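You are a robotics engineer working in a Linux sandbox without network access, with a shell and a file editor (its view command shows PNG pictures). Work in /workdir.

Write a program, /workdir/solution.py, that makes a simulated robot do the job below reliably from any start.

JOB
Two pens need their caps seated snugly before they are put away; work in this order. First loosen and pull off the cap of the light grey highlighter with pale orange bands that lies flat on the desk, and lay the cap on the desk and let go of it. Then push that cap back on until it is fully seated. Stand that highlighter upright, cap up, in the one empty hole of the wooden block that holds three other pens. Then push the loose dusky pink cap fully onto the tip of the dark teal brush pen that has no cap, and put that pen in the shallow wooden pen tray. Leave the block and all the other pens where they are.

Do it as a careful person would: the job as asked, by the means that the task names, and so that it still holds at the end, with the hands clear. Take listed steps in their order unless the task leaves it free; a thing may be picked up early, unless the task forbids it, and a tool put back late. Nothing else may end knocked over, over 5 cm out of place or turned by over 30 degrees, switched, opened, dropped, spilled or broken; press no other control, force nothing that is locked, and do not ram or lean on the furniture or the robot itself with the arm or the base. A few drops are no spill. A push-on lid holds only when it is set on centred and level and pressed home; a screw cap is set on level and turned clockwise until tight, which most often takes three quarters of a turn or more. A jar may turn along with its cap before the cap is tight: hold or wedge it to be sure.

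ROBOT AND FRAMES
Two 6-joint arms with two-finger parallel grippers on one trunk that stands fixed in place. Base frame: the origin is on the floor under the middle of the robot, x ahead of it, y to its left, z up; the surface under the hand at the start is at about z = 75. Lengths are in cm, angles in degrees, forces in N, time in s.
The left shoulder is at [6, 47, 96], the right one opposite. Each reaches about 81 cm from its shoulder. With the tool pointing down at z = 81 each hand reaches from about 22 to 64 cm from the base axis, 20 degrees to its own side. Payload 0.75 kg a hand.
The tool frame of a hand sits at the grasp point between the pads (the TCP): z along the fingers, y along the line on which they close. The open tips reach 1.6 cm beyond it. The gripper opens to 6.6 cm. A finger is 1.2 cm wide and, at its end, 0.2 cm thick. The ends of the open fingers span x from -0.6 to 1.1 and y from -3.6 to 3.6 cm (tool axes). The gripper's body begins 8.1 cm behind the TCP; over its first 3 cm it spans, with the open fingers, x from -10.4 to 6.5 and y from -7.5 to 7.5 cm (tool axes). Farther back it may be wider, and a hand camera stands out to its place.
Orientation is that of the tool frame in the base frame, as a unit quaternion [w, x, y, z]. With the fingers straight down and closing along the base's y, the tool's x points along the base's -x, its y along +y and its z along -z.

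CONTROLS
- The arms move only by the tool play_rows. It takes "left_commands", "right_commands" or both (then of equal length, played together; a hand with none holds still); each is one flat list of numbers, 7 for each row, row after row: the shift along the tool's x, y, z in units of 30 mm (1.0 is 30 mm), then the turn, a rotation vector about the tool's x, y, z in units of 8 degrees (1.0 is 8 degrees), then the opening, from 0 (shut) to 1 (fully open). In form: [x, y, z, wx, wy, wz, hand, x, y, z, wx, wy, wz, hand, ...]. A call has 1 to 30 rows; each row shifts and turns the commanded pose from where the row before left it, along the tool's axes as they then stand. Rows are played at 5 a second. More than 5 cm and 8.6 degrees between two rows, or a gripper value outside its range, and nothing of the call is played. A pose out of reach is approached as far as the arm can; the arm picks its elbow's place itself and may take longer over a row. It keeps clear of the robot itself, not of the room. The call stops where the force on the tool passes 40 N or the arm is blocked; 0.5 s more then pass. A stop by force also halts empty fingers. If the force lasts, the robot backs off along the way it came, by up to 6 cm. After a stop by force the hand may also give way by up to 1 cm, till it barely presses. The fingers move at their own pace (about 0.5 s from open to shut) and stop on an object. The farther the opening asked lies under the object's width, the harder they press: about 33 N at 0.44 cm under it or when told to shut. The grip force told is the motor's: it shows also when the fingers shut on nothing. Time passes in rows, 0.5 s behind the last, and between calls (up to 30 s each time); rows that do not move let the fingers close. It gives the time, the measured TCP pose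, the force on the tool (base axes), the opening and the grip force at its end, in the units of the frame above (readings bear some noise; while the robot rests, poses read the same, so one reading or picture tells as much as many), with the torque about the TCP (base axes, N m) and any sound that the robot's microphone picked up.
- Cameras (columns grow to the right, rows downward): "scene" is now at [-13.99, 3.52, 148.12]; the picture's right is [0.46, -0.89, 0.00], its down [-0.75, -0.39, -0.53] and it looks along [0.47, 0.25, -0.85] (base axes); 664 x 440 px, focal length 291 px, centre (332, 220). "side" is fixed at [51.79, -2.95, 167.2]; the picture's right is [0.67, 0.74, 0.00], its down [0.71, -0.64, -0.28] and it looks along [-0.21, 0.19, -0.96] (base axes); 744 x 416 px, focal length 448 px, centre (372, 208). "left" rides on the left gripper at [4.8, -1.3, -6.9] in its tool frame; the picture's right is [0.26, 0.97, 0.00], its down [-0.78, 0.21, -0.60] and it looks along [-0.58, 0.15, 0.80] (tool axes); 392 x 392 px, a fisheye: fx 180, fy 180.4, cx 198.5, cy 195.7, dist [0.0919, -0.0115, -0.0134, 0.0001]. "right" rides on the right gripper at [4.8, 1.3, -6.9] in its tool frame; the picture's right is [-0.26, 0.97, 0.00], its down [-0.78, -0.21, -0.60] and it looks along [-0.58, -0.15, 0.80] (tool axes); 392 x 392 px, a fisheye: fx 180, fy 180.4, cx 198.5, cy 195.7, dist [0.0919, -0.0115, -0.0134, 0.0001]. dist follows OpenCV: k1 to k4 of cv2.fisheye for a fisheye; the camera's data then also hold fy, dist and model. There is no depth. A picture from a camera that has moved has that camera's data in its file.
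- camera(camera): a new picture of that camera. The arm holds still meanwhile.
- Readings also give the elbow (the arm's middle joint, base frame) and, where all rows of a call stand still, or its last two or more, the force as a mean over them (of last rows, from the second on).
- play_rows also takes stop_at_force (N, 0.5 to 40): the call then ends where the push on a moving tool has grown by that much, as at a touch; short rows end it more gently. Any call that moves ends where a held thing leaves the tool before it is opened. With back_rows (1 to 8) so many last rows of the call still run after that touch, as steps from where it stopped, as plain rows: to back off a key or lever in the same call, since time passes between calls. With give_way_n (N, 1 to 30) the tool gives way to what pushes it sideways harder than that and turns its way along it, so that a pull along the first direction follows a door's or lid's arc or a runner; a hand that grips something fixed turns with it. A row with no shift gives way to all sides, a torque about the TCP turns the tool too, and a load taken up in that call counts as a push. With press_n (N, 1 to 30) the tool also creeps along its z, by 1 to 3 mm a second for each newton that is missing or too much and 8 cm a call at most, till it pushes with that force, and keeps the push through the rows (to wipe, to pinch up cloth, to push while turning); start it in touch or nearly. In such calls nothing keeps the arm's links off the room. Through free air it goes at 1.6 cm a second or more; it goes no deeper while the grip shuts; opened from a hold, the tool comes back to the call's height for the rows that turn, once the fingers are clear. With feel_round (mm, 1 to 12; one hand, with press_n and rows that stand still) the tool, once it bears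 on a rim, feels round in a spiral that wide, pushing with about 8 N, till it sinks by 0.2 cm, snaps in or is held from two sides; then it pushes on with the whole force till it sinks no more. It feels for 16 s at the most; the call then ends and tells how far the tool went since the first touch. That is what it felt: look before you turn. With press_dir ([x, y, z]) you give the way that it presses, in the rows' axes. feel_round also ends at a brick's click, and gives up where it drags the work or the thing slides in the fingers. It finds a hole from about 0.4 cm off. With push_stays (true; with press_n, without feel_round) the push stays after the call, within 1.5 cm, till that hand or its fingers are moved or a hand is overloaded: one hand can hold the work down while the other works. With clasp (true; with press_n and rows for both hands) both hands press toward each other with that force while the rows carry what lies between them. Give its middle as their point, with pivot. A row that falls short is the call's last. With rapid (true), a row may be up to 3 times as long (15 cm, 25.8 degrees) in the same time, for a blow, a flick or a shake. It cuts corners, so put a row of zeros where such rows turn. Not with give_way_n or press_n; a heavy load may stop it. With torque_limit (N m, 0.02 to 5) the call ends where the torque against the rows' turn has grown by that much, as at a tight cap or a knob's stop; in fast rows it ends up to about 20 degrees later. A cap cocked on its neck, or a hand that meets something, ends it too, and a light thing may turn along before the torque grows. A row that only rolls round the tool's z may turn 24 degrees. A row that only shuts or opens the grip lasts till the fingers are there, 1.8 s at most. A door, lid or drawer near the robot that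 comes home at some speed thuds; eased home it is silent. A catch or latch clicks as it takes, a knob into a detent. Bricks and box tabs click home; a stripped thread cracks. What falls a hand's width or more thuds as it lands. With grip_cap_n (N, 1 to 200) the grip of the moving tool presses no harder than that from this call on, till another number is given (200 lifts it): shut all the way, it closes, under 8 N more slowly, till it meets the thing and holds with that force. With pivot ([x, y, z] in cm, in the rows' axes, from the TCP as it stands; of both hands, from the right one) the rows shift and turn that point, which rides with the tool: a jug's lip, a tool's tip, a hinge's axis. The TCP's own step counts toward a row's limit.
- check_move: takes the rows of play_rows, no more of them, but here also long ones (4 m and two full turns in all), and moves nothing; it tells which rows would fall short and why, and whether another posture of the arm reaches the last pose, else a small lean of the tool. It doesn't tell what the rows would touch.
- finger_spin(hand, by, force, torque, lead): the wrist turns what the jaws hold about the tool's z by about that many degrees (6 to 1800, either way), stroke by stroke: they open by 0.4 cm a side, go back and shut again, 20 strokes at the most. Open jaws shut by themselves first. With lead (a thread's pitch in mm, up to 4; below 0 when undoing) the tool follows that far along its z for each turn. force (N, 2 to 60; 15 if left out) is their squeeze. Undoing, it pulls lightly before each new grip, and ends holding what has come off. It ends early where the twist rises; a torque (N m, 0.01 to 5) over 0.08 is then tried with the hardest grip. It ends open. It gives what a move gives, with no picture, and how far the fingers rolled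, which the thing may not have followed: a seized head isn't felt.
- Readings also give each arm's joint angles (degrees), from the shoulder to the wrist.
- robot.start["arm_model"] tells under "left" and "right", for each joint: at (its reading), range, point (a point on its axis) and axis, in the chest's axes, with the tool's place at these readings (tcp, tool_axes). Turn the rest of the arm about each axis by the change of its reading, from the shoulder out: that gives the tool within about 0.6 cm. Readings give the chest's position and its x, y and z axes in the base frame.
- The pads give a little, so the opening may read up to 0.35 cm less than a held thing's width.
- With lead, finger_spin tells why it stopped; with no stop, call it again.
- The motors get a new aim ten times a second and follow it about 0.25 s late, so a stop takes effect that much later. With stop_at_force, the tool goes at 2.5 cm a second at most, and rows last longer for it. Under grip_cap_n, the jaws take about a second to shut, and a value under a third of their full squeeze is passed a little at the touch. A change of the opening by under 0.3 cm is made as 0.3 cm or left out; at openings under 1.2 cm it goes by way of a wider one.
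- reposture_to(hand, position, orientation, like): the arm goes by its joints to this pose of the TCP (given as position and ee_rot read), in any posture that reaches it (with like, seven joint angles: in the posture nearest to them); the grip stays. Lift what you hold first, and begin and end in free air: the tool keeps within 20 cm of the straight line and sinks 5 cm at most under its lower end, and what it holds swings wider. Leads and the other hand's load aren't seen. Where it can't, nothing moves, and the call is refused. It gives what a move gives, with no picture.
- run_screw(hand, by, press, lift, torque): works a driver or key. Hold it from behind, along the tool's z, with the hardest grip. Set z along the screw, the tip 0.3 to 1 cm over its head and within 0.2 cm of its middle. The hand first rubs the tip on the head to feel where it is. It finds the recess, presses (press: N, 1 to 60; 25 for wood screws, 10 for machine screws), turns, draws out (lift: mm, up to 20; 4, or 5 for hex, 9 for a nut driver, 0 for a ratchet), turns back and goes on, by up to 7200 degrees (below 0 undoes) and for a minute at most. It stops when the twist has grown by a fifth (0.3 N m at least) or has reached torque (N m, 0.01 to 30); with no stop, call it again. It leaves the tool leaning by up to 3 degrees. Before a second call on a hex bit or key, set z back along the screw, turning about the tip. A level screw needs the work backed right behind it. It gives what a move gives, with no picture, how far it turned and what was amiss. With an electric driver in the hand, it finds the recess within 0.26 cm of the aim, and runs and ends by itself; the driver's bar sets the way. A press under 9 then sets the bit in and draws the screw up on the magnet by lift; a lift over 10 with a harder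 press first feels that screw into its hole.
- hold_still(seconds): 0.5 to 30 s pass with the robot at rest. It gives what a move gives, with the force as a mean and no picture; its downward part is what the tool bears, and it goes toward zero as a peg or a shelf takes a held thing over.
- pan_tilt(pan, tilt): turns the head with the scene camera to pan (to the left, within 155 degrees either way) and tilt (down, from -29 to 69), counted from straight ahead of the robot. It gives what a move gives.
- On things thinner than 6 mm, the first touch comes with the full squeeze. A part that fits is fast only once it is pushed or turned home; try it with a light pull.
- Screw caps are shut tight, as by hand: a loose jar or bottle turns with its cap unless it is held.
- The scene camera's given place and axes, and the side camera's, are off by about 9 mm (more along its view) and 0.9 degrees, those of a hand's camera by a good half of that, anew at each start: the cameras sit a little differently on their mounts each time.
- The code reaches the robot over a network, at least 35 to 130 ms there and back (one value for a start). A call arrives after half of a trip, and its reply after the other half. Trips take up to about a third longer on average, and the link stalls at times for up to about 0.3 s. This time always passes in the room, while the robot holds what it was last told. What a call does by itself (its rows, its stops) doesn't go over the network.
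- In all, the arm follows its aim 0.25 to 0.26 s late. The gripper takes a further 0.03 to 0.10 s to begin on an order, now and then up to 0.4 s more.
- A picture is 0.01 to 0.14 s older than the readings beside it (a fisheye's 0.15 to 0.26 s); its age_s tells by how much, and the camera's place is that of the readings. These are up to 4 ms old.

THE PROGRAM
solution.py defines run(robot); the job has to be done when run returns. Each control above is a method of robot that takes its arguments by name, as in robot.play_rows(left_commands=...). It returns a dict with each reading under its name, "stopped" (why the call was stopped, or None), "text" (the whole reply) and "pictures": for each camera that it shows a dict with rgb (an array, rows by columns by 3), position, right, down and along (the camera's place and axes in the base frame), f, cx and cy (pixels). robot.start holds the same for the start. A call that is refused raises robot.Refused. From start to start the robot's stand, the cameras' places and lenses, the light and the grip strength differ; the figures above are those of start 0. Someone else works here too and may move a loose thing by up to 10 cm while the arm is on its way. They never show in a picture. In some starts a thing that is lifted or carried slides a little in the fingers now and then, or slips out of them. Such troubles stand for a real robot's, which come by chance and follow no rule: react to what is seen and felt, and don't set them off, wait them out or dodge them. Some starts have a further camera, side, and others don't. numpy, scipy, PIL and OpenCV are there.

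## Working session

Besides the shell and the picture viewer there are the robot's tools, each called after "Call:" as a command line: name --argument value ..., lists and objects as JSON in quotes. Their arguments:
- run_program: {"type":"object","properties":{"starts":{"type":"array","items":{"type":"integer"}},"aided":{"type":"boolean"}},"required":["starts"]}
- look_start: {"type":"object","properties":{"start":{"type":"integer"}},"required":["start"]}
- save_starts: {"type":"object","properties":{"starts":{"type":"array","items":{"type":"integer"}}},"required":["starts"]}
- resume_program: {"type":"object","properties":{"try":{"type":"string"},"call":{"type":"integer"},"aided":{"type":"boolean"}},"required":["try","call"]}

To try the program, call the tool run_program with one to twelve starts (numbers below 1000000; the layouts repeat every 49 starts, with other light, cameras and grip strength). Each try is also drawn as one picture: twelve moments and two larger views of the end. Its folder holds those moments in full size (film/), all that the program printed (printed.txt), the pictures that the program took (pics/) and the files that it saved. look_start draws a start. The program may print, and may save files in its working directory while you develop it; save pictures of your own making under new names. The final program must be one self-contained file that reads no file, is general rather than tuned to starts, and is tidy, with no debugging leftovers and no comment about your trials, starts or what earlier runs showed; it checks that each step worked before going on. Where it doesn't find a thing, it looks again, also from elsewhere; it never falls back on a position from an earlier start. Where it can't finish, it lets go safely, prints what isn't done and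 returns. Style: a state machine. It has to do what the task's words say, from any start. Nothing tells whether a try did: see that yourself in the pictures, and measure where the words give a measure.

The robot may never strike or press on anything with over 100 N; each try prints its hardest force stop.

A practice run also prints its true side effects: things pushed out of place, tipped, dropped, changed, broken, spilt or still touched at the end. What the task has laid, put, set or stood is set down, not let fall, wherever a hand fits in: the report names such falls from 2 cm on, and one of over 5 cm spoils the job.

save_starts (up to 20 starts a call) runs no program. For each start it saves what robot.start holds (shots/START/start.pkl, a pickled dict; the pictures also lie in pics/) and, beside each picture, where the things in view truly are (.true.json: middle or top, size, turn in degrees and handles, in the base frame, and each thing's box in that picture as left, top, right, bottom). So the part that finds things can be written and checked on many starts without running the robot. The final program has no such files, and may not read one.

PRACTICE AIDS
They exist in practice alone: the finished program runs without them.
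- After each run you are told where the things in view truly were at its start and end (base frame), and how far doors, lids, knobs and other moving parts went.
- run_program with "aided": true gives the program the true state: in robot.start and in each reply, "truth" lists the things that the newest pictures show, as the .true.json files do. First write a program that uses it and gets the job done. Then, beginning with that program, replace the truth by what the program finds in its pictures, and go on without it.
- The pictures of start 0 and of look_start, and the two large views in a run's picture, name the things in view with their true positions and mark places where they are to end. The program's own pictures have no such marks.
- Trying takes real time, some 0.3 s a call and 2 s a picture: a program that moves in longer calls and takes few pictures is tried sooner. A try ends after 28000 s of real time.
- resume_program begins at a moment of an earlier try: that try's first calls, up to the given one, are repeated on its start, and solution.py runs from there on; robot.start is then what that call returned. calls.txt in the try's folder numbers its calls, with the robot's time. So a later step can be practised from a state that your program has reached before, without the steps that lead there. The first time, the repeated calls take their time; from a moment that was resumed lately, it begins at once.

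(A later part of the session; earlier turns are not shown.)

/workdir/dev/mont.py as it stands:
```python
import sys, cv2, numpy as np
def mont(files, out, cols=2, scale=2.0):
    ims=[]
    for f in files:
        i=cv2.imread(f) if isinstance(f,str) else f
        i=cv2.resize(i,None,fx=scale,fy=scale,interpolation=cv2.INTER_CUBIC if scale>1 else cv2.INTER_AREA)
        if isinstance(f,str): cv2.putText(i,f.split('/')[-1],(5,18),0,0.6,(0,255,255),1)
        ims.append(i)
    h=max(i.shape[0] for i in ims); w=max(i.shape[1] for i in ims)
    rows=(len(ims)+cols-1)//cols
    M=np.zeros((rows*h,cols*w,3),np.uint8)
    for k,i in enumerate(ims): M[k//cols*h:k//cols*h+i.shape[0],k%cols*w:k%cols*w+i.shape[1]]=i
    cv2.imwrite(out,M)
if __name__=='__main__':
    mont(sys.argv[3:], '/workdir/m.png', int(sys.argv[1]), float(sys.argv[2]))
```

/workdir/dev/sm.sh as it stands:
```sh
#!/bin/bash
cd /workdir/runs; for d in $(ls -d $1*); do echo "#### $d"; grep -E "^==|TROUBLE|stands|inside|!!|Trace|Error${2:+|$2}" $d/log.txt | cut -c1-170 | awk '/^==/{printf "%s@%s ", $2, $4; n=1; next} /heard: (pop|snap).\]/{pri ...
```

Call:
run_program --starts '[255,39,35,1480,40,41,43,44,46,47,52,53]' --aided true

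```text
start 255: the program ran to its end; ended at 1078 s after 534 calls; force stops 0; side effects: none; picture: runs/033_start255/film.png
truly, at the start (base frame, cm): apricot highlighter middle [54.2, -13.0, 75.6], turned -90.0 degrees; marker stand's hole top [52.0, -5.9, 75.4], turned -90.0 degrees; rose brush pen middle [54.0, 13.0, 75.5], turned -90.0 degrees; pen tray top [33.0, 16.0, 75.5], turned -90.0 degrees; brick brush pen middle [32.5, 14.3, 76.0], turned -90.0 degrees; mist brush pen middle [32.7, 16.3, 76.0], turned -90.0 degrees; black fineliner cap middle [51.9, 1.9, 87.2], turned 0.0 degrees; cocoa brush pen middle [32.6, 18.4, 76.0], turned -90.0 degrees; pen tray middle [33.0, 16.0, 75.8], turned -90.0 degrees; sky brush pen middle [32.5, 20.4, 76.0], turned -90.0 degrees; brick pen cap middle [40.0, 14.3, 76.1], turned -90.0 degrees; mist pen cap middle [40.2, 16.3, 76.1], turned -90.0 degrees; plum brush pen middle [32.7, 22.5, 76.0], turned -90.0 degrees; sepia fineliner cap middle [51.9, -0.7, 87.2], turned 0.0 degrees; cocoa pen cap middle [40.1, 18.4, 76.1], turned -90.0 degrees; sky pen cap middle [40.0, 20.4, 76.1], turned -90.0 degrees
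truly, at the end (base frame, cm): apricot highlighter middle [52.4, -6.0, 81.6], turned 13.0 degrees; marker stand's hole top [52.3, -5.9, 75.4], turned -88.0 degrees; rose brush pen middle [31.9, 9.1, 76.1], turned -71.0 degrees; pen tray top [32.0, 16.0, 75.5], turned -93.0 degrees; moss brush pen middle [32.1, 26.6, 76.0], turned -93.0 degrees; eraser middle [25.0, -28.0, 75.6], turned -90.0 degrees; coral brush pen middle [32.1, 24.6, 76.0], turned -93.0 degrees; moss pen cap middle [39.6, 26.2, 76.1], turned -93.0 degrees; plum brush pen middle [32.0, 22.5, 76.0], turned -93.0 degrees; coral pen cap middle [39.6, 24.1, 76.1], turned -93.0 degrees; sky brush pen middle [31.7, 20.5, 76.0], turned -93.0 degrees; plum pen cap middle [39.6, 22.1, 76.1], turned -93.0 degrees; cocoa brush pen middle [31.7, 18.4, 76.0], turned -93.0 degrees; sky pen cap middle [39.3, 20.1, 76.1], turned -93.0 degrees; bookmark ribbon middle [51.9, 36.1, 75.1], its own corners [[55.2, 36.6, 75.6], [55.0, 37.5, 75.6], [48.6, 35.6, 75.0], [48.9, 34.8, 75.0]], 100% lying open; mist brush pen middle [31.8, 16.4, 76.0], turned -93.0 degrees
truly, parts that move: print key slides from 0 (shut) to 2 (open) mm: -0 at the start, -0 to -0 on the way, -0 at the end; label printer's power key slides from 0 (shut) to 2 (open) mm: -0 at the start, -0 to -0 on the way, -0 at the end; cassette flap turns from 0 (shut) to 110 (open) degrees: -0 at the start, -0 to -0 on the way, -0 at the end
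cap_brush: the brush pen slipped out of the fingers
recover: the pink cap does not lie where it was seen
put_in_tray: the brush pen does not go down into the tray
put_in_tray: the brush pen does not go down into the tray

start 39: the program ran to its end; ended at 805 s after 382 calls; force stops 0; side effects: none; picture: runs/033_start39/film.png
truly, at the start (base frame, cm): apricot highlighter middle [54.2, -8.0, 75.6], turned -90.0 degrees; marker stand's hole top [52.0, -0.9, 75.4], turned -90.0 degrees; rose brush pen middle [54.0, 18.0, 75.5], turned -90.0 degrees; pen tray top [33.0, 21.0, 75.5], turned -90.0 degrees; blush highlighter cap middle [51.9, 1.7, 87.2], turned 0.0 degrees; sepia fineliner cap middle [51.9, 4.3, 87.2], turned 0.0 degrees; black fineliner cap middle [51.9, 6.9, 87.2], turned 0.0 degrees; rose pen cap middle [35.6, 2.0, 75.6], turned -90.0 degrees; blush highlighter middle [52.0, 1.7, 81.6], turned 0.0 degrees; sepia fineliner middle [52.0, 4.3, 81.6], turned 0.0 degrees; black fineliner middle [52.0, 6.9, 81.6], turned 0.0 degrees; marker stand middle [52.0, 3.0, 77.9], turned -90.0 degrees; eraser middle [25.0, -23.0, 75.6], turned -90.0 degrees; sky brush pen middle [32.5, 25.4, 76.0], turned -90.0 degrees; cocoa brush pen middle [32.6, 23.4, 76.0], turned -90.0 degrees; plum brush pen middle [32.7, 27.5, 76.0], turned -90.0 degrees
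truly, at the end (base frame, cm): apricot highlighter middle [51.7, -0.9, 81.6], turned -14.0 degrees; marker stand's hole top [51.8, -0.9, 75.4], turned -91.0 degrees; rose brush pen middle [33.6, 13.8, 76.1], turned -69.0 degrees; pen tray top [33.0, 21.0, 75.5], turned -90.0 degrees; moss brush pen middle [32.5, 31.6, 76.0], turned -90.0 degrees; coral brush pen middle [32.6, 29.5, 76.0], turned -90.0 degrees; moss pen cap middle [40.0, 31.6, 76.1], turned -90.0 degrees; plum brush pen middle [32.7, 27.5, 76.0], turned -90.0 degrees; coral pen cap middle [40.1, 29.5, 76.1], turned -90.0 degrees; sky brush pen middle [32.5, 25.4, 76.0], turned -90.0 degrees; plum pen cap middle [40.2, 27.5, 76.1], turned -90.0 degrees; cocoa brush pen middle [32.6, 23.4, 76.0], turned -90.0 degrees; sky pen cap middle [40.0, 25.4, 76.1], turned -90.0 degrees; mist brush pen middle [32.7, 21.3, 76.0], turned -90.0 degrees; eraser middle [25.0, -23.0, 75.6], turned -90.0 degrees; cocoa pen cap middle [40.1, 23.4, 76.1], turned -90.0 degrees
truly, parts that move: print key slides from 0 (shut) to 2 (open) mm: -0 at the start, -0 to -0 on the way, -0 at the end; label printer's power key slides from 0 (shut) to 2 (open) mm: -0 at the start, -0 to -0 on the way, -0 at the end; cassette flap turns from 0 (shut) to 110 (open) degrees: -0 at the start, -0 to -0 on the way, -0 at the end
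put_in_tray: the brush pen does not go down into the tray

start 35: the program ran to its end; ended at 681 s after 327 calls; force stops 0; side effects: none; picture: runs/033_start35/film.png
truly, at the start (base frame, cm): apricot highlighter middle [54.2, -8.0, 75.6], turned -90.0 degrees; marker stand's hole top [52.0, -0.9, 75.4], turned -90.0 degrees; rose brush pen middle [54.1, 18.0, 75.5], turned -90.0 degrees; pen tray top [33.0, 21.0, 75.5], turned -90.0 degrees; blush highlighter cap middle [51.9, 1.7, 87.2], turned 0.0 degrees; sky pen cap middle [40.0, 25.4, 76.1], turned -90.0 degrees; cocoa pen cap middle [40.1, 23.4, 76.1], turned -90.0 degrees; plum pen cap middle [40.2, 27.5, 76.1], turned -90.0 degrees; mist pen cap middle [40.2, 21.3, 76.1], turned -90.0 degrees; coral pen cap middle [40.1, 29.5, 76.1], turned -90.0 degrees; sky brush pen middle [32.5, 25.4, 76.0], turned -90.0 degrees; brick pen cap middle [40.0, 19.3, 76.1], turned -90.0 degrees; plum brush pen middle [32.7, 27.5, 76.0], turned -90.0 degrees; moss pen cap middle [40.0, 31.6, 76.1], turned -90.0 degrees; cocoa brush pen middle [32.6, 23.4, 76.0], turned -90.0 degrees; sepia fineliner cap middle [51.9, 4.3, 87.2], turned 0.0 degrees
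truly, at the end (base frame, cm): apricot highlighter middle [52.1, -1.0, 81.6], turned -12.0 degrees; marker stand's hole top [52.0, -0.9, 75.4], turned -90.0 degrees; rose brush pen middle [33.0, 13.9, 76.1], turned -69.0 degrees; pen tray top [33.0, 21.0, 75.5], turned -90.0 degrees; moss brush pen middle [32.5, 31.6, 76.0], turned -90.0 degrees; coral brush pen middle [32.6, 29.5, 76.0], turned -90.0 degrees; plum brush pen middle [32.7, 27.5, 76.0], turned -90.0 degrees; moss pen cap middle [40.0, 31.6, 76.1], turned -90.0 degrees; coral pen cap middle [40.1, 29.5, 76.1], turned -90.0 degrees; sky brush pen middle [32.5, 25.4, 76.0], turned -90.0 degrees; plum pen cap middle [40.2, 27.5, 76.1], turned -90.0 degrees; cocoa brush pen middle [32.6, 23.4, 76.0], turned -90.0 degrees; sky pen cap middle [40.0, 25.4, 76.1], turned -90.0 degrees; mist brush pen middle [32.7, 21.3, 76.0], turned -90.0 degrees; eraser middle [25.0, -23.0, 75.6], turned -90.0 degrees; cocoa pen cap middle [40.1, 23.4, 76.1], turned -90.0 degrees
truly, parts that move: print key slides from 0 (shut) to 2 (open) mm: -0 at the start, -0 to -0 on the way, -0 at the end; label printer's power key slides from 0 (shut) to 2 (open) mm: -0 at the start, -0 to -0 on the way, -0 at the end; cassette flap turns from 0 (shut) to 110 (open) degrees: -0 at the start, -0 to -0 on the way, -0 at the end

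start 1480: the program ran to its end; ended at 961 s after 454 calls; force stops 0; side effects: eraser was pushed out of place; picture: runs/033_start1480/film.png
truly, at the start (base frame, cm): apricot highlighter middle [54.2, -13.0, 75.6], turned -90.0 degrees; marker stand's hole top [52.0, -5.9, 75.4], turned -90.0 degrees; rose brush pen middle [54.0, 13.0, 75.5], turned -90.0 degrees; pen tray top [33.0, 16.0, 75.5], turned -90.0 degrees; sky pen cap middle [40.0, 20.4, 76.1], turned -90.0 degrees; sky brush pen middle [32.5, 20.4, 76.0], turned -90.0 degrees; cocoa pen cap middle [40.1, 18.4, 76.1], turned -90.0 degrees; cocoa brush pen middle [32.6, 18.4, 76.0], turned -90.0 degrees; plum pen cap middle [40.2, 22.5, 76.1], turned -90.0 degrees; plum brush pen middle [32.7, 22.5, 76.0], turned -90.0 degrees; mist pen cap middle [40.2, 16.3, 76.1], turned -90.0 degrees; mist brush pen middle [32.7, 16.3, 76.0], turned -90.0 degrees; coral pen cap middle [40.1, 24.5, 76.1], turned -90.0 degrees; coral brush pen middle [32.6, 24.5, 76.0], turned -90.0 degrees; brick pen cap middle [40.0, 14.3, 76.1], turned -90.0 degrees; moss pen cap middle [40.0, 26.6, 76.1], turned -90.0 degrees
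truly, at the end (base frame, cm): apricot highlighter middle [52.0, -5.8, 81.6], turned -6.0 degrees; marker stand's hole top [52.0, -5.9, 75.4], turned -90.0 degrees; rose brush pen middle [33.3, 8.8, 76.1], turned -69.0 degrees; pen tray top [33.0, 16.0, 75.5], turned -90.0 degrees; eraser middle [33.4, -31.7, 75.6], turned -85.0 degrees; moss brush pen middle [32.5, 26.6, 76.0], turned -90.0 degrees; coral brush pen middle [32.6, 24.5, 76.0], turned -90.0 degrees; moss pen cap middle [40.0, 26.6, 76.1], turned -90.0 degrees; plum brush pen middle [32.7, 22.5, 76.0], turned -90.0 degrees; coral pen cap middle [40.1, 24.5, 76.1], turned -90.0 degrees; sky brush pen middle [32.5, 20.4, 76.0], turned -90.0 degrees; plum pen cap middle [40.2, 22.5, 76.1], turned -90.0 degrees; cocoa brush pen middle [32.6, 18.4, 76.0], turned -90.0 degrees; bookmark ribbon middle [51.9, 36.1, 75.1], its own corners [[55.2, 36.6, 75.6], [55.0, 37.4, 75.6], [48.6, 35.6, 75.0], [48.9, 34.8, 75.0]], 100% lying open; sky pen cap middle [40.0, 20.4, 76.1], turned -90.0 degrees; cocoa pen cap middle [40.1, 18.4, 76.1], turned -90.0 degrees
truly, parts that move: print key slides from 0 (shut) to 2 (open) mm: -0 at the start, -0 to -0 on the way, -0 at the end; label printer's power key slides from 0 (shut) to 2 (open) mm: -0 at the start, -0 to -0 on the way, -0 at the end; cassette flap turns from 0 (shut) to 110 (open) degrees: -0 at the start, -0 to -0 on the way, -0 at the end
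cap_brush: the brush pen slipped out of the fingers

start 40: the program ran to its end; ended at 682 s after 345 calls; force stops 0; side effects: none; picture: runs/033_start40/film.png
truly, at the start (base frame, cm): apricot highlighter middle [54.2, -8.0, 75.6], turned -90.0 degrees; marker stand's hole top [52.0, -0.9, 75.4], turned -90.0 degrees; rose brush pen middle [54.1, 18.0, 75.5], turned -90.0 degrees; pen tray top [33.0, 21.0, 75.5], turned -90.0 degrees; black fineliner cap middle [51.9, 6.9, 87.2], turned 0.0 degrees; mist brush pen middle [32.7, 21.3, 76.0], turned -90.0 degrees; mist pen cap middle [40.2, 21.3, 76.1], turned -90.0 degrees; cocoa pen cap middle [40.1, 23.4, 76.1], turned -90.0 degrees; cocoa brush pen middle [32.6, 23.4, 76.0], turned -90.0 degrees; brick pen cap middle [40.0, 19.3, 76.1], turned -90.0 degrees; sky pen cap middle [40.0, 25.4, 76.1], turned -90.0 degrees; brick brush pen middle [32.5, 19.3, 76.0], turned -90.0 degrees; sky brush pen middle [32.5, 25.4, 76.0], turned -90.0 degrees; plum brush pen middle [32.7, 27.5, 76.0], turned -90.0 degrees; plum pen cap middle [40.2, 27.5, 76.1], turned -90.0 degrees; pen tray middle [33.0, 21.0, 75.8], turned -90.0 degrees
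truly, at the end (base frame, cm): apricot highlighter middle [52.2, -1.0, 81.6], turned 26.0 degrees; marker stand's hole top [52.1, -0.9, 75.4], turned -90.0 degrees; rose brush pen middle [33.1, 13.8, 76.1], turned -71.0 degrees; pen tray top [33.0, 21.0, 75.5], turned -90.0 degrees; moss brush pen middle [32.5, 31.6, 76.0], turned -90.0 degrees; coral brush pen middle [32.6, 29.5, 76.0], turned -90.0 degrees; moss pen cap middle [40.0, 31.6, 76.1], turned -90.0 degrees; plum brush pen middle [32.7, 27.5, 76.0], turned -90.0 degrees; coral pen cap middle [40.1, 29.5, 76.1], turned -90.0 degrees; sky brush pen middle [32.5, 25.4, 76.0], turned -90.0 degrees; plum pen cap middle [40.2, 27.5, 76.1], turned -90.0 degrees; cocoa brush pen middle [32.6, 23.4, 76.0], turned -90.0 degrees; sky pen cap middle [40.0, 25.4, 76.1], turned -90.0 degrees; eraser middle [25.0, -23.0, 75.6], turned -90.0 degrees; mist brush pen middle [32.7, 21.3, 76.0], turned -90.0 degrees; cocoa pen cap middle [40.1, 23.4, 76.1], turned -90.0 degrees
truly, parts that move: print key slides from 0 (shut) to 2 (open) mm: -0 at the start, -0 to -0 on the way, -0 at the end; label printer's power key slides from 0 (shut) to 2 (open) mm: -0 at the start, -0 to -0 on the way, -0 at the end; cassette flap turns from 0 (shut) to 110 (open) degrees: -0 at the start, -0 to -0 on the way, -0 at the end

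start 41: the program ran to its end; ended at 706 s after 336 calls; force stops 0; side effects: none; picture: runs/033_start41/film.png
truly, at the start (base frame, cm): apricot highlighter middle [54.2, -8.0, 75.6], turned -90.0 degrees; marker stand's hole top [52.0, -0.9, 75.4], turned -90.0 degrees; rose brush pen middle [54.0, 18.0, 75.5], turned -90.0 degrees; pen tray top [33.0, 21.0, 75.5], turned -90.0 degrees; cocoa brush pen middle [32.6, 23.4, 76.0], turned -90.0 degrees; mist brush pen middle [32.7, 21.3, 76.0], turned -90.0 degrees; sky brush pen middle [32.5, 25.4, 76.0], turned -90.0 degrees; cocoa pen cap middle [40.1, 23.4, 76.1], turned -90.0 degrees; brick brush pen middle [32.5, 19.3, 76.0], turned -90.0 degrees; mist pen cap middle [40.2, 21.3, 76.1], turned -90.0 degrees; sky pen cap middle [40.0, 25.4, 76.1], turned -90.0 degrees; plum brush pen middle [32.7, 27.5, 76.0], turned -90.0 degrees; brick pen cap middle [40.0, 19.3, 76.1], turned -90.0 degrees; pen tray middle [33.0, 21.0, 75.8], turned -90.0 degrees; plum pen cap middle [40.2, 27.5, 76.1], turned -90.0 degrees; coral brush pen middle [32.6, 29.5, 76.0], turned -90.0 degrees
truly, at the end (base frame, cm): apricot highlighter middle [52.3, -0.9, 81.6], turned 24.0 degrees; marker stand's hole top [52.4, -0.9, 75.4], turned -88.0 degrees; rose brush pen middle [33.5, 13.8, 76.1], turned -109.0 degrees; pen tray top [33.0, 21.0, 75.5], turned -90.0 degrees; moss brush pen middle [32.5, 31.6, 76.0], turned -90.0 degrees; coral brush pen middle [32.6, 29.5, 76.0], turned -90.0 degrees; moss pen cap middle [40.0, 31.6, 76.1], turned -90.0 degrees; plum brush pen middle [32.7, 27.5, 76.0], turned -90.0 degrees; coral pen cap middle [40.1, 29.5, 76.1], turned -90.0 degrees; sky brush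 pen middle [32.5, 25.4, 76.0], turned -90.0 degrees; plum pen cap middle [40.2, 27.5, 76.1], turned -90.0 degrees; cocoa brush pen middle [32.6, 23.4, 76.0], turned -90.0 degrees; sky pen cap middle [40.0, 25.4, 76.1], turned -90.0 degrees; eraser middle [25.0, -23.0, 75.6], turned -90.0 degrees; mist brush pen middle [32.7, 21.3, 76.0], turned -90.0 degrees; cocoa pen cap middle [40.1, 23.4, 76.1], turned -90.0 degrees
truly, parts that move: print key slides from 0 (shut) to 2 (open) mm: -0 at the start, -0 to -0 on the way, -0 at the end; label printer's power key slides from 0 (shut) to 2 (open) mm: -0 at the start, -0 to -0 on the way, -0 at the end; cassette flap turns from 0 (shut) to 110 (open) degrees: -0 at the start, -0 to -0 on the way, -0 at the end

start 43: the program ran to its end; ended at 1050 s after 520 calls; force stops 0; side effects: none; picture: runs/033_start43/film.png
truly, at the start (base frame, cm): apricot highlighter middle [54.2, -8.0, 75.6], turned -90.0 degrees; marker stand's hole top [52.0, -0.9, 75.4], turned -90.0 degrees; rose brush pen middle [54.0, 18.0, 75.5], turned -90.0 degrees; pen tray top [33.0, 21.0, 75.5], turned -90.0 degrees; cocoa brush pen middle [32.6, 23.4, 76.0], turned -90.0 degrees; sky brush pen middle [32.5, 25.4, 76.0], turned -90.0 degrees; mist brush pen middle [32.7, 21.3, 76.0], turned -90.0 degrees; plum brush pen middle [32.7, 27.5, 76.0], turned -90.0 degrees; brick brush pen middle [32.5, 19.3, 76.0], turned -90.0 degrees; cocoa pen cap middle [40.1, 23.4, 76.1], turned -90.0 degrees; sky pen cap middle [40.0, 25.4, 76.1], turned -90.0 degrees; mist pen cap middle [40.2, 21.3, 76.1], turned -90.0 degrees; coral brush pen middle [32.6, 29.5, 76.0], turned -90.0 degrees; plum pen cap middle [40.2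, 27.5, 76.1], turned -90.0 degrees; pen tray middle [33.0, 21.0, 75.8], turned -90.0 degrees; brick pen cap middle [40.0, 19.3, 76.1], turned -90.0 degrees
truly, at the end (base frame, cm): apricot highlighter middle [51.9, -0.8, 81.6], turned -36.0 degrees; marker stand's hole top [52.0, -0.9, 75.4], turned -90.0 degrees; rose brush pen middle [33.4, 13.8, 76.1], turned -70.0 degrees; pen tray top [33.0, 21.0, 75.5], turned -90.0 degrees; moss brush pen middle [32.5, 31.6, 76.0], turned -90.0 degrees; coral brush pen middle [32.6, 29.5, 76.0], turned -90.0 degrees; moss pen cap middle [40.0, 31.6, 76.1], turned -90.0 degrees; plum brush pen middle [32.7, 27.5, 76.0], turned -90.0 degrees; coral pen cap middle [40.1, 29.5, 76.1], turned -90.0 degrees; sky brush pen middle [32.5, 25.4, 76.0], turned -90.0 degrees; plum pen cap middle [40.2, 27.5, 76.1], turned -90.0 degrees; cocoa brush pen middle [32.6, 23.4, 76.0], turned -90.0 degrees; sky pen cap middle [40.0, 25.4, 76.1], turned -90.0 degrees; eraser middle [25.0, -23.0, 75.6], turned -90.0 degrees; mist brush pen middle [32.7, 21.3, 76.0], turned -90.0 degrees; cocoa pen cap middle [40.1, 23.4, 76.1], turned -90.0 degrees
truly, parts that move: print key slides from 0 (shut) to 2 (open) mm: -0 at the start, -0 to -0 on the way, -0 at the end; label printer's power key slides from 0 (shut) to 2 (open) mm: -0 at the start, -0 to -0 on the way, -0 at the end; cassette flap turns from 0 (shut) to 110 (open) degrees: -0 at the start, -0 to -0 on the way, -0 at the end; planner cover turns from 0 (shut) to 180 (open) degrees: 177.9 at the start, 177.9 to 177.9 on the way, 177.9 at the end
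recap: the highlighter does not show where it should be
cap_brush: the pink cap slipped out of the fingers

start 44: the program ran to its end; ended at 888 s after 437 calls; force stops 0; side effects: none; picture: runs/033_start44/film.png
truly, at the start (base frame, cm): apricot highlighter middle [54.2, -8.0, 75.6], turned -90.0 degrees; marker stand's hole top [52.0, -0.9, 75.4], turned -90.0 degrees; rose brush pen middle [54.1, 18.0, 75.5], turned -90.0 degrees; pen tray top [33.0, 21.0, 75.5], turned -90.0 degrees; sky pen cap middle [40.0, 25.4, 76.1], turned -90.0 degrees; plum pen cap middle [40.2, 27.5, 76.1], turned -90.0 degrees; sky brush pen middle [32.5, 25.4, 76.0], turned -90.0 degrees; plum brush pen middle [32.7, 27.5, 76.0], turned -90.0 degrees; cocoa pen cap middle [40.1, 23.4, 76.1], turned -90.0 degrees; cocoa brush pen middle [32.6, 23.4, 76.0], turned -90.0 degrees; coral pen cap middle [40.1, 29.5, 76.1], turned -90.0 degrees; coral brush pen middle [32.6, 29.5, 76.0], turned -90.0 degrees; mist pen cap middle [40.2, 21.3, 76.1], turned -90.0 degrees; mist brush pen middle [32.7, 21.3, 76.0], turned -90.0 degrees; moss pen cap middle [40.0, 31.6, 76.1], turned -90.0 degrees; moss brush pen middle [32.5, 31.6, 76.0], turned -90.0 degrees
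truly, at the end (base frame, cm): apricot highlighter middle [52.9, -1.1, 81.6], turned -59.0 degrees; marker stand's hole top [52.8, -1.0, 75.4], turned -86.0 degrees; rose brush pen middle [33.7, 13.6, 76.1], turned -110.0 degrees; pen tray top [33.0, 20.6, 75.5], turned -90.0 degrees; moss brush pen middle [32.4, 31.4, 76.0], turned -90.0 degrees; coral brush pen middle [32.5, 29.3, 76.0], turned -90.0 degrees; plum brush pen middle [32.6, 27.3, 76.0], turned -90.0 degrees; moss pen cap middle [40.0, 31.4, 76.1], turned -90.0 degrees; coral pen cap middle [40.1, 29.3, 76.1], turned -90.0 degrees; sky brush pen middle [32.5, 25.2, 76.0], turned -90.0 degrees; plum pen cap middle [40.2, 27.3, 76.1], turned -90.0 degrees; cocoa brush pen middle [32.6, 23.2, 76.0], turned -90.0 degrees; sky pen cap middle [40.0, 25.2, 76.1], turned -90.0 degrees; eraser middle [25.0, -23.0, 75.6], turned -90.0 degrees; mist brush pen middle [32.7, 21.1, 76.0], turned -90.0 degrees; cocoa pen cap middle [40.1, 23.2, 76.1], turned -90.0 degrees
truly, parts that move: print key slides from 0 (shut) to 2 (open) mm: -0 at the start, -0 to -0 on the way, -0 at the end; label printer's power key slides from 0 (shut) to 2 (open) mm: -0 at the start, -0 to -0 on the way, -0 at the end; cassette flap turns from 0 (shut) to 110 (open) degrees: -0 at the start, -0 to -0 on the way, -0 at the end
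review: the brush pen does not lie in the tray
review: the brush pen does not lie in the tray
review: the brush pen does not lie in the tray

start 46: the program ran to its end; ended at 758 s after 377 calls; force stops 0; side effects: none; picture: runs/033_start46/film.png
truly, at the start (base frame, cm): apricot highlighter middle [54.2, -8.0, 75.6], turned -90.0 degrees; marker stand's hole top [52.0, -0.9, 75.4], turned -90.0 degrees; rose brush pen middle [54.1, 18.0, 75.5], turned -90.0 degrees; pen tray top [33.0, 21.0, 75.5], turned -90.0 degrees; sky brush pen middle [32.5, 25.4, 76.0], turned -90.0 degrees; cocoa brush pen middle [32.6, 23.4, 76.0], turned -90.0 degrees; plum brush pen middle [32.7, 27.5, 76.0], turned -90.0 degrees; mist brush pen middle [32.7, 21.3, 76.0], turned -90.0 degrees; coral brush pen middle [32.6, 29.5, 76.0], turned -90.0 degrees; brick brush pen middle [32.5, 19.3, 76.0], turned -90.0 degrees; sky pen cap middle [40.0, 25.4, 76.1], turned -90.0 degrees; cocoa pen cap middle [40.1, 23.4, 76.1], turned -90.0 degrees; plum pen cap middle [40.2, 27.5, 76.1], turned -90.0 degrees; mist pen cap middle [40.2, 21.3, 76.1], turned -90.0 degrees; moss brush pen middle [32.5, 31.6, 76.0], turned -90.0 degrees; pen tray middle [33.0, 21.0, 75.8], turned -90.0 degrees
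truly, at the end (base frame, cm): apricot highlighter middle [52.2, -1.0, 81.6], turned -22.0 degrees; marker stand's hole top [52.1, -0.9, 75.4], turned -89.0 degrees; rose brush pen middle [33.2, 13.9, 76.1], turned -69.0 degrees; pen tray top [33.0, 21.0, 75.5], turned -90.0 degrees; moss brush pen middle [32.5, 31.6, 76.0], turned -90.0 degrees; coral brush pen middle [32.6, 29.5, 76.0], turned -90.0 degrees; plum brush pen middle [32.7, 27.5, 76.0], turned -90.0 degrees; moss pen cap middle [40.0, 31.6, 76.1], turned -90.0 degrees; coral pen cap middle [40.1, 29.5, 76.1], turned -90.0 degrees; sky brush pen middle [32.5, 25.4, 76.0], turned -90.0 degrees; plum pen cap middle [40.2, 27.5, 76.1], turned -90.0 degrees; cocoa brush pen middle [32.6, 23.4, 76.0], turned -90.0 degrees; sky pen cap middle [40.0, 25.4, 76.1], turned -90.0 degrees; eraser middle [25.0, -23.0, 75.6], turned -90.0 degrees; mist brush pen middle [32.7, 21.3, 76.0], turned -90.0 degrees; cocoa pen cap middle [40.1, 23.4, 76.1], turned -90.0 degrees
truly, parts that move: print key slides from 0 (shut) to 2 (open) mm: -0 at the start, -0 to -0 on the way, -0 at the end; label printer's power key slides from 0 (shut) to 2 (open) mm: -0 at the start, -0 to -0 on the way, -0 at the end; cassette flap turns from 0 (shut) to 110 (open) degrees: -0 at the start, -0 to -0 on the way, -0 at the end

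start 47: the program ran to its end; ended at 681 s after 342 calls; force stops 0; side effects: none; picture: runs/033_start47/film.png
truly, at the start (base frame, cm): apricot highlighter middle [54.2, -8.0, 75.6], turned -90.0 degrees; marker stand's hole top [52.0, -0.9, 75.4], turned -90.0 degrees; rose brush pen middle [54.1, 18.0, 75.5], turned -90.0 degrees; pen tray top [33.0, 21.0, 75.5], turned -90.0 degrees; black fineliner cap middle [51.9, 6.9, 87.2], turned 0.0 degrees; cocoa brush pen middle [32.6, 23.4, 76.0], turned -90.0 degrees; sky brush pen middle [32.5, 25.4, 76.0], turned -90.0 degrees; mist brush pen middle [32.7, 21.3, 76.0], turned -90.0 degrees; plum brush pen middle [32.7, 27.5, 76.0], turned -90.0 degrees; brick brush pen middle [32.5, 19.3, 76.0], turned -90.0 degrees; cocoa pen cap middle [40.1, 23.4, 76.1], turned -90.0 degrees; sky pen cap middle [40.0, 25.4, 76.1], turned -90.0 degrees; coral brush pen middle [32.6, 29.5, 76.0], turned -90.0 degrees; mist pen cap middle [40.2, 21.3, 76.1], turned -90.0 degrees; plum pen cap middle [40.2, 27.5, 76.1], turned -90.0 degrees; pen tray middle [33.0, 21.0, 75.8], turned -90.0 degrees
truly, at the end (base frame, cm): apricot highlighter middle [52.3, -1.0, 81.6], turned -74.0 degrees; marker stand's hole top [52.2, -1.0, 75.4], turned -89.0 degrees; rose brush pen middle [33.6, 13.2, 76.1], turned -110.0 degrees; pen tray top [33.0, 21.0, 75.5], turned -90.0 degrees; moss brush pen middle [32.5, 31.6, 76.0], turned -90.0 degrees; coral brush pen middle [32.6, 29.5, 76.0], turned -90.0 degrees; moss pen cap middle [40.0, 31.6, 76.1], turned -90.0 degrees; plum brush pen middle [32.7, 27.5, 76.0], turned -90.0 degrees; coral pen cap middle [40.1, 29.5, 76.1], turned -90.0 degrees; sky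 brush pen middle [32.5, 25.4, 76.0], turned -90.0 degrees; plum pen cap middle [40.2, 27.5, 76.1], turned -90.0 degrees; cocoa brush pen middle [32.6, 23.4, 76.0], turned -90.0 degrees; sky pen cap middle [40.0, 25.4, 76.1], turned -90.0 degrees; eraser middle [25.0, -23.0, 75.6], turned -90.0 degrees; mist brush pen middle [32.7, 21.3, 76.0], turned -90.0 degrees; cocoa pen cap middle [40.1, 23.4, 76.1], turned -90.0 degrees
truly, parts that move: print key slides from 0 (shut) to 2 (open) mm: -0 at the start, -0 to -0 on the way, -0 at the end; label printer's power key slides from 0 (shut) to 2 (open) mm: -0 at the start, -0 to -0 on the way, -0 at the end; cassette flap turns from 0 (shut) to 110 (open) degrees: -0 at the start, -0 to -0 on the way, -0 at the end

start 52: the program ran to its end; ended at 719 s after 342 calls; force stops 0; side effects: none; picture: runs/033_start52/film.png
truly, at the start (base frame, cm): apricot highlighter middle [54.2, -3.0, 75.6], turned -90.0 degrees; marker stand's hole top [52.0, 4.1, 75.4], turned -90.0 degrees; rose brush pen middle [54.1, 23.0, 75.5], turned -90.0 degrees; pen tray top [33.0, 26.0, 75.5], turned -90.0 degrees; plum pen cap middle [40.2, 32.5, 76.1], turned -90.0 degrees; sky pen cap middle [40.0, 30.4, 76.1], turned -90.0 degrees; coral pen cap middle [40.1, 34.5, 76.1], turned -90.0 degrees; cocoa pen cap middle [40.1, 28.4, 76.1], turned -90.0 degrees; moss pen cap middle [40.0, 36.6, 76.1], turned -90.0 degrees; mist pen cap middle [40.2, 26.3, 76.1], turned -90.0 degrees; brick pen cap middle [40.0, 24.3, 76.1], turned -90.0 degrees; plum brush pen middle [32.7, 32.5, 76.0], turned -90.0 degrees; sky brush pen middle [32.5, 30.4, 76.0], turned -90.0 degrees; black fineliner cap middle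 [51.9, 11.9, 87.2], turned 0.0 degrees; coral brush pen middle [32.6, 34.5, 76.0], turned -90.0 degrees; cocoa brush pen middle [32.6, 28.4, 76.0], turned -90.0 degrees
truly, at the end (base frame, cm): apricot highlighter middle [52.1, 4.2, 81.6], turned 1.0 degrees; marker stand's hole top [52.1, 4.2, 75.4], turned -89.0 degrees; rose brush pen middle [32.9, 19.0, 76.1], turned -68.0 degrees; pen tray top [33.0, 26.0, 75.5], turned -90.0 degrees; moss brush pen middle [32.5, 36.6, 76.0], turned -90.0 degrees; coral brush pen middle [32.6, 34.5, 76.0], turned -90.0 degrees; plum brush pen middle [32.7, 32.5, 76.0], turned -90.0 degrees; moss pen cap middle [40.0, 36.6, 76.1], turned -90.0 degrees; sky brush pen middle [32.5, 30.4, 76.0], turned -90.0 degrees; coral pen cap middle [40.1, 34.5, 76.1], turned -90.0 degrees; cocoa brush pen middle [32.6, 28.4, 76.0], turned -90.0 degrees; plum pen cap middle [40.2, 32.5, 76.1], turned -90.0 degrees; sky pen cap middle [40.0, 30.4, 76.1], turned -90.0 degrees; mist brush pen middle [32.7, 26.3, 76.0], turned -90.0 degrees; cocoa pen cap middle [40.1, 28.4, 76.1], turned -90.0 degrees; pen tray middle [33.0, 26.0, 75.8], turned -90.0 degrees
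truly, parts that move: print key slides from 0 (shut) to 2 (open) mm: -0 at the start, -0 to -0 on the way, -0 at the end; label printer's power key slides from 0 (shut) to 2 (open) mm: -0 at the start, -0 to -0 on the way, -0 at the end; cassette flap turns from 0 (shut) to 110 (open) degrees: -0 at the start, -0 to -0 on the way, -0 at the end

start 53: the program ran to its end; ended at 840 s after 429 calls; force stops 0; side effects: none; picture: runs/033_start53/film.png
truly, at the start (base frame, cm): apricot highlighter middle [54.2, -13.0, 75.6], turned -90.0 degrees; marker stand's hole top [52.0, -5.9, 75.4], turned -90.0 degrees; rose brush pen middle [54.0, 13.0, 75.5], turned -90.0 degrees; pen tray top [33.0, 16.0, 75.5], turned -90.0 degrees; black fineliner cap middle [51.9, 1.9, 87.2], turned 0.0 degrees; brick brush pen middle [32.5, 14.3, 76.0], turned -90.0 degrees; mist brush pen middle [32.7, 16.3, 76.0], turned -90.0 degrees; cocoa brush pen middle [32.6, 18.4, 76.0], turned -90.0 degrees; sky brush pen middle [32.5, 20.4, 76.0], turned -90.0 degrees; pen tray middle [33.0, 16.0, 75.8], turned -90.0 degrees; brick pen cap middle [40.0, 14.3, 76.1], turned -90.0 degrees; sepia fineliner cap middle [51.9, -0.7, 87.2], turned 0.0 degrees; mist pen cap middle [40.2, 16.3, 76.1], turned -90.0 degrees; cocoa pen cap middle [40.1, 18.4, 76.1], turned -90.0 degrees; plum brush pen middle [32.7, 22.5, 76.0], turned -90.0 degrees; sky pen cap middle [40.0, 20.4, 76.1], turned -90.0 degrees
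truly, at the end (base frame, cm): apricot highlighter middle [52.3, -6.0, 81.6], turned -15.0 degrees; marker stand's hole top [52.2, -5.9, 75.4], turned -89.0 degrees; rose brush pen middle [33.2, 8.7, 76.1], turned -70.0 degrees; pen tray top [33.0, 16.0, 75.5], turned -90.0 degrees; eraser middle [25.0, -28.0, 75.6], turned -90.0 degrees; moss brush pen middle [32.5, 26.6, 76.0], turned -90.0 degrees; coral brush pen middle [32.6, 24.5, 76.0], turned -90.0 degrees; moss pen cap middle [40.0, 26.6, 76.1], turned -90.0 degrees; plum brush pen middle [32.7, 22.5, 76.0], turned -90.0 degrees; coral pen cap middle [40.1, 24.5, 76.1], turned -90.0 degrees; sky brush pen middle [32.5, 20.4, 76.0], turned -90.0 degrees; plum pen cap middle [40.2, 22.5, 76.1], turned -90.0 degrees; bookmark ribbon middle [51.9, 36.1, 75.1], its own corners [[55.2, 36.6, 75.6], [55.0, 37.4, 75.6], [48.6, 35.6, 75.0], [48.9, 34.8, 75.0]], 100% lying open; cocoa brush pen middle [32.6, 18.4, 76.0], turned -90.0 degrees; sky pen cap middle [40.0, 20.4, 76.1], turned -90.0 degrees; mist brush pen middle [32.7, 16.3, 76.0], turned -90.0 degrees
truly, parts that move: print key slides from 0 (shut) to 2 (open) mm: -0 at the start, -0 to -0 on the way, -0 at the end; label printer's power key slides from 0 (shut) to 2 (open) mm: -0 at the start, -0 to -0 on the way, -0 at the end; cassette flap turns from 0 (shut) to 110 (open) degrees: -0 at the start, -0 to -0 on the way, -0 at the end
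```

```bash
cd /workdir/dev; ./sm.sh 033 'rests brush' | grep -v "cannot reach that far" | cut -c1-260
```

```text
#### 033_start1480
prepare@0 survey@4 uncap@6 pop' lay_cap@57 recap@76 snap stand@134 
  stands 171 held 0.03 [ 0.04 -0.02 -0.01]
  stands 203 free 0.57 [ 0.01 -0.02  0.01]
clear@203 survey@207 cap_brush@209 snap 
  !! 279 play_rows stopped in row 2 (left hand): the held thing left the tool; the commanded pose is now the measured one []
  TROUBLE 281 the brush pen slipped out of the fingers
recover@281 clear@302 survey@302 examine@304 clear@307 survey@309 cap_brush@311 
  rests brush pen 0.15
pop' snap put_in_tray@419 
  rests brush pen 0.12
  inside None [0.75 0.77] true [33.3, 8.8, 76.1] y-69.0 t90
clear@444 survey@445 review@447 inspect@447 
  stands 451 free 0.6 [ 0.02 -0.06  0.06]
  stands 452 free 0.58 [ 0.05 -0.03  0.06]
clear@452 
#### 033_start255
prepare@0 survey@4 uncap@6 pop' lay_cap@58 recap@74 snap stand@129 
  stands 167 held 0.02 [-0.09  0.01  0.04]
  stands 188 free 0.58 [ 0.16 -0.09 -0.02]
clear@188 survey@191 cap_brush@193 
  !! 264 play_rows stopped in row 2 (left hand): the held thing left the tool; the commanded pose is now the measured one []
  TROUBLE 266 the brush pen slipped out of the fingers
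recover@266 
  TROUBLE 285 the pink cap does not lie where it was seen
recover@285 clear@288 survey@288 examine@290 clear@292 survey@293 cap_brush@295 snap put_in_tray@376 
  rests brush pen 1.25
  rests brush pen 2.06
  TROUBLE 409 the brush pen does not go down into the tray
recover@409 
  rests brush pen 0.26
clear@424 survey@424 put_in_tray@426 
  rests brush pen 1.45
  rests brush pen 1.71
  TROUBLE 471 the brush pen does not go down into the tray
recover@471 
  rests brush pen 0.32
clear@488 survey@488 put_in_tray@490 
  rests brush pen 0.2
  inside None [0.82 0.78] true [31.9, 9.1, 76.1] y-71.0 t90
clear@524 survey@525 review@527 inspect@527 
  stands 531 free 0.65 [ 0.18 -0.15  0.05]
  stands 532 free 0.62 [ 0.23 -0.14  0.05]
clear@532 
#### 033_start35
prepare@0 survey@4 uncap@6 pop' lay_cap@59 recap@80 snap stand@140 
  stands 180 held 0.08 [-0.01  0.25 -0.05]
  stands 201 free 0.62 [ 0.06 -0.04  0.03]
clear@201 survey@204 cap_brush@206 
snap put_in_tray@296 
  rests brush pen 0.48
  inside None [0.65 0.66] true [33.0, 13.9, 76.1] y-69.0 t90
clear@317 survey@318 review@320 inspect@320 
  stands 324 free 0.63 [ 0.08 -0.02  0.06]
  stands 325 free 0.63 [ 0.1  -0.04  0.07]
clear@325 
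#### 033_start39
prepare@0 survey@4 uncap@6 pop' lay_cap@58 recap@76 snap stand@127 
  stands 167 held 0.05 [-0.11  0.13  0.  ]
  stands 188 free 0.68 [-0.07  0.06  0.02]
clear@188 survey@191 cap_brush@193 snap put_in_tray@271 
  rests brush pen 1.78
  rests brush pen 1.35
  TROUBLE 303 the brush pen does not go down into the tray
recover@303 
  rests brush pen -0.26
clear@321 survey@321 put_in_tray@323 
  rests brush pen 1.16
  rests brush pen 0.07
  inside None [0.81 0.61] true [33.6, 13.8, 76.1] y-69.0 t90
clear@372 survey@373 review@375 inspect@375 
  stands 379 free 0.71 [-0.06  0.08  0.03]
  stands 380 free 0.68 [-0.05  0.06  0.01]
clear@380 
#### 033_start40
prepare@0 survey@4 uncap@6 pop' lay_cap@61 recap@77 snap stand@150 
  stands 189 held 0.04 [-0.11  0.06  0.01]
  stands 223 free 0.62 [ 0.11 -0.04 -0.01]
clear@223 survey@226 cap_brush@228 snap put_in_tray@313 
  rests brush pen 0.24
  inside None [0.73 0.94] true [33.1, 13.8, 76.1] y-71.0 t90
clear@335 survey@336 review@338 inspect@338 
  stands 342 free 0.61 [ 0.06 -0.1  -0.02]
  stands 343 free 0.62 [ 0.1  -0.08  0.01]
clear@343 
#### 033_start41
prepare@0 survey@4 uncap@6 pop' lay_cap@60 recap@79 snap stand@144 
  stands 184 held 0.09 [ 0.44  0.22 -0.18]
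  stands 212 free 0.63 [ 0.01 -0.    0.07]
clear@212 survey@216 cap_brush@218 snap put_in_tray@302 
  rests brush pen 0.16
  inside None [0.78 0.96] true [33.5, 13.8, 76.1] y-109.0 t90
clear@326 survey@327 review@329 inspect@329 
  stands 333 free 0.61 [-0.06 -0.01  0.05]
  stands 334 free 0.63 [-0.05 -0.03  0.05]
clear@334 
#### 033_start43
prepare@0 survey@4 uncap@6 pop' lay_cap@61 recap@79 
  TROUBLE 176 the highlighter does not show where it should be
recover@176 clear@212 survey@212 recap@214 snap stand@290 
  stands 326 held 0.09 [ 0.25 -0.06 -0.09]
  stands 347 free 0.65 [-0.03  0.12  0.07]
clear@347 survey@350 cap_brush@352 
  !! 387 play_rows stopped in row 7 (right hand): the held thing left the tool; the commanded pose is now the measured one ['heard: thud']
  TROUBLE 389 the pink cap slipped out of the fingers
recover@389 
  rests brush pen 0.16
clear@410 survey@410 cap_brush@412 snap put_in_tray@487 
  rests brush pen 0.13
  inside None [0.76 0.73] true [33.4, 13.8, 76.1] y-70.0 t90
clear@510 survey@511 review@513 inspect@513 
  stands 517 free 0.66 [-0.    0.09  0.06]
  stands 518 free 0.66 [0.09 0.1  0.13]
clear@518 
#### 033_start44
prepare@0 survey@4 uncap@8 pop' lay_cap@61 recap@80 snap stand@137 
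  stands 175 held 0.02 [ 0.15  0.01 -0.06]
  stands 196 free 0.63 [ 0.15 -0.07  0.04]
clear@196 survey@200 cap_brush@204 snap put_in_tray@283 
  rests brush pen -0.06
  inside None [0.56 1.  ] true [33.9, 13.7, 76.1] y-110.0 t90
clear@305 survey@306 review@308 
  TROUBLE 308 the brush pen does not lie in the tray
recover@308 clear@309 survey@309 put_in_tray@311 
  rests brush pen -0.1
  inside None [0.59 1.2 ] true [33.9, 13.8, 76.1] y-110.0 t90
clear@345 survey@346 review@348 
  TROUBLE 348 the brush pen does not lie in the tray
recover@348 clear@349 survey@349 put_in_tray@351 
  rests brush pen -0.08
  inside None [0.69 1.02] true [33.8, 13.5, 76.1] y-110.0 t90
clear@385 survey@386 review@388 
  TROUBLE 388 the brush pen does not lie in the tray
recover@388 clear@389 survey@389 put_in_tray@391 
  rests brush pen -0.03
  inside None [0.71 1.24] true [33.7, 13.6, 76.1] y-110.0 t90
clear@427 survey@428 review@430 inspect@430 
  stands 434 free 0.68 [ 0.14 -0.08  0.03]
  stands 435 free 0.7 [ 0.13 -0.06  0.05]
clear@435 
#### 033_start46
prepare@0 survey@4 uncap@6 pop' lay_cap@60 recap@79 snap stand@138 
  stands 174 held 0.08 [ 0.1  -0.25 -0.05]
  stands 199 free 0.63 [ 0.04 -0.1  -0.01]
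clear@199 survey@202 cap_brush@204 snap put_in_tray@344 
  rests brush pen 0.23
  inside None [0.84 0.72] true [33.2, 13.9, 76.1] y-69.0 t90
clear@367 survey@368 review@370 inspect@370 
  stands 374 free 0.62 [ 0.05  0.02 -0.02]
  stands 375 free 0.62 [0.1  0.05 0.  ]
clear@375 
#### 033_start47
prepare@0 survey@4 uncap@6 pop' lay_cap@57 recap@75 snap stand@158 
  stands 197 held 0.08 [ 0.05  0.16 -0.04]
  stands 224 free 0.57 [0.29 0.06 0.  ]
clear@224 survey@227 cap_brush@229 snap put_in_tray@310 
  rests brush pen 0.08
  inside None [0.8  0.61] true [33.6, 13.2, 76.1] y-110.0 t90
clear@332 survey@333 review@335 inspect@335 
  stands 339 free 0.57 [0.1  0.05 0.02]
  stands 340 free 0.57 [0.16 0.03 0.03]
clear@340 
#### 033_start52
prepare@0 survey@4 uncap@6 pop' lay_cap@59 recap@77 snap stand@136 
  stands 178 held 0.07 [-0.13  0.1   0.05]
  stands 203 free 0.59 [ 0.01 -0.07 -0.  ]
clear@203 survey@206 cap_brush@208 
snap put_in_tray@309 
  rests brush pen 0.31
  inside None [0.63 0.75] true [32.9, 19.0, 76.1] y-68.0 t90
clear@332 survey@333 review@335 inspect@335 
  stands 339 free 0.59 [ 0.15 -0.13  0.01]
  stands 340 free 0.58 [ 0.25 -0.15  0.  ]
clear@340 
#### 033_start53
prepare@0 survey@4 uncap@6 pop' lay_cap@60 recap@78 snap stand@137 
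  stands 179 held 0.11 [ 0.31 -0.15 -0.06]
  stands 203 free 0.66 [0.09 0.02 0.03]
clear@203 survey@206 cap_brush@208 
snap put_in_tray@396 
  rests brush pen 0.34
  inside None [0.89 0.67] true [33.2, 8.7, 76.1] y-70.0 t90
clear@419 survey@420 review@422 inspect@422 
  stands 426 free 0.65 [ 0.12 -0.01  0.02]
  stands 427 free 0.65 [ 0.15 -0.01  0.05]
clear@427 
```

```bash
cd /workdir/runs; sed -n '/^== put_in_tray/,/^== recover/p' 033_start39/log.txt | grep -vE "SEE|look|cannot" | cut -c1-170 | head -42; cd 033_start39; python ../../dev/mont.py 4 0.6 $(ls look_2[789]*_l.jpg look_30*_l.jpg | awk -F_ '$2>271' | head -8)
```

```text
== put_in_tray call 271 t 569.6 cpu 33
   travel 273 r to [ 29.65 -42.    98.85] err [ 0.06 -0.11 -0.24] margin 48 [ 11. -20. 122.   1.  78.  11.]
  lane [-4.35 -8.71 -0.46] hd -160.0 el 0.0 [0.87 1.01]
   travel 274 l to [31.09 12.98 83.19] err [-0.03  0.11 -0.62] margin 43 [48. 27. 97. 11. 61. 64.]
      l w 0.9 bias [-0.14  0.34 -0.86] [-1.3  -1.12  1.52] hold at -2.38 y 0.04 deep 0.05 lean 9.7 yaw -0.0 true [34.2, 14.8, 82.4] y-73.0 t88
  TRAY 275 True [32.46 20.31 76.6 ] hd 2.3 el 0.0 0.42
   move 277 l err [ 0.    0.17 -0.15] 0.3deg at [30.68 12.47 80.24]
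      l w 0.9 bias [-0.08  0.24 -1.61] [-1.98 -1.04  1.59] hold at -2.39 y 0.02 deep 0.05 lean 9.1 yaw -0.0 true [33.5, 13.9, 79.2] y-70.0 t88
  TRAY 278 True [31.98 20.39 76.6 ] hd 2.2 el 0.0 0.38
   move 280 l err [0.03 0.07 0.01] 0.3deg at [30.22 12.48 78.99]
      l w 0.9 bias [-0.21  0.19 -1.74] [-2.39 -0.74  1.67] hold at -2.39 y 0.05 deep 0.06 lean 11.5 yaw -0.3 true [33.0, 13.9, 77.2] y-70.0 t89
  TRAY 281 False [31.91 20.38 76.6 ] hd 2.1 el 0.0 0.39
   move 283 l err [ 0.04  0.06 -0.04] 0.1deg at [30.17 12.44 77.96]
      l w 0.9 bias [-0.15  0.15 -1.95] [-2.07 -1.27  1.69] hold at -2.39 y 0.02 deep 0.05 lean 10.3 yaw -0.3 true [32.7, 13.7, 76.2] y-71.0 t88
  TRAY 284 False [31.92 20.39 76.6 ] hd 2.0 el 0.0 0.38
   move 286 l err [ 0.09 -0.11  0.28] 0.4deg at [30.19 12.31 77.97]
   move 287 l err [ 0.12 -0.18  0.78] 0.7deg at [30.23 12.24 77.95]
  rests brush pen 1.78
   move 289 l err [-0.07  0.12 -0.24] 0.3deg at [30.04 12.54 82.95]
      l w 0.9 bias [-0.15  0.23 -1.66] [-1.58 -0.54  1.75] hold at -2.40 y 0.04 deep 0.08 lean 11.5 yaw 0.0 true [32.6, 14.0, 81.0] y-71.0 t90
  TRAY 290 True [32.25 20.34 76.6 ] hd 2.2 el 0.0 0.38
   move 292 l err [-0.18  0.07 -0.24] 0.7deg at [30.3  12.41 80.18]
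      l w 0.9 bias [-0.2   0.16 -1.62] [-2.59 -0.12  1.62] hold at -2.40 y 0.02 deep 0.05 lean 10.5 yaw -0.3 true [33.0, 13.8, 78.5] y-70.0 t89
  TRAY 293 True [32.  20.4 76.6] hd 2.1 el 0.0 0.39
   move 295 l err [-0.16  0.04 -0.18] 0.4deg at [30.05 12.47 78.81]
      l w 0.9 bias [-0.27  0.15 -1.64] [-3.01 -0.14  1.65] hold at -2.40 y 0.03 deep 0.05 lean 9.8 yaw -0.4 true [32.7, 13.9, 77.2] y-71.0 t90
  TRAY 296 False [31.97 20.4  76.6 ] hd 2.1 el 0.0 0.4
   move 297 l err [-0.07  0.05  0.04] 0.1deg at [30.11 12.47 78.03]
      l w 0.9 bias [-0.29  0.17 -1.5 ] [-2.76 -0.2   1.66] hold at -2.40 y 0.03 deep 0.06 lean 10.6 yaw -0.2 true [32.7, 13.8, 76.4] y-71.0 t91
  TRAY 298 False [31.97 20.39 76.6 ] hd 2.1 el 0.0 0.38
   move 299 l err [-0.04  0.04 -0.  ] 0.1deg at [30.15 12.45 77.7 ]
   move 300 l err [ 0.11 -0.22  0.62] 0.7deg at [30.3  12.19 77.52]
   move 301 l err [ 0.18 -0.31  1.07] 1.1deg at [30.37 12.09 77.52]
  rests brush pen 1.35
   move 303 l err [ 0.07 -0.03  0.1 ] 0.4deg at [30.26 12.38 83.3 ]
  TROUBLE 303 the brush pen does not go down into the tray
== recover call 303 t 636.2 cpu 40
== put_in_tray call 323 t 679.2 cpu 43
   travel 324 l to [32.6  41.62 83.64] err [-0.13 -0.12  0.32] margin 50 [ 10.  18. 114.   3.  76.   4.]
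      l w 5.49 bias [ 0.22  0.03 -0.58] [-0.58  2.57  1.11]
  recognised brush pen True [34.85 41.59 75.64] hd 178.0 el -0.1 true [35.6, 41.5, 75.6] y-94.0 t90
  pinch brush pen left 19.0 hold at -2.20 y 0.00 deep -0.00 lean 28.0 yaw 0.0 roll 0ls: cannot access 'look_30*_l.jpg': No such file or directory
```

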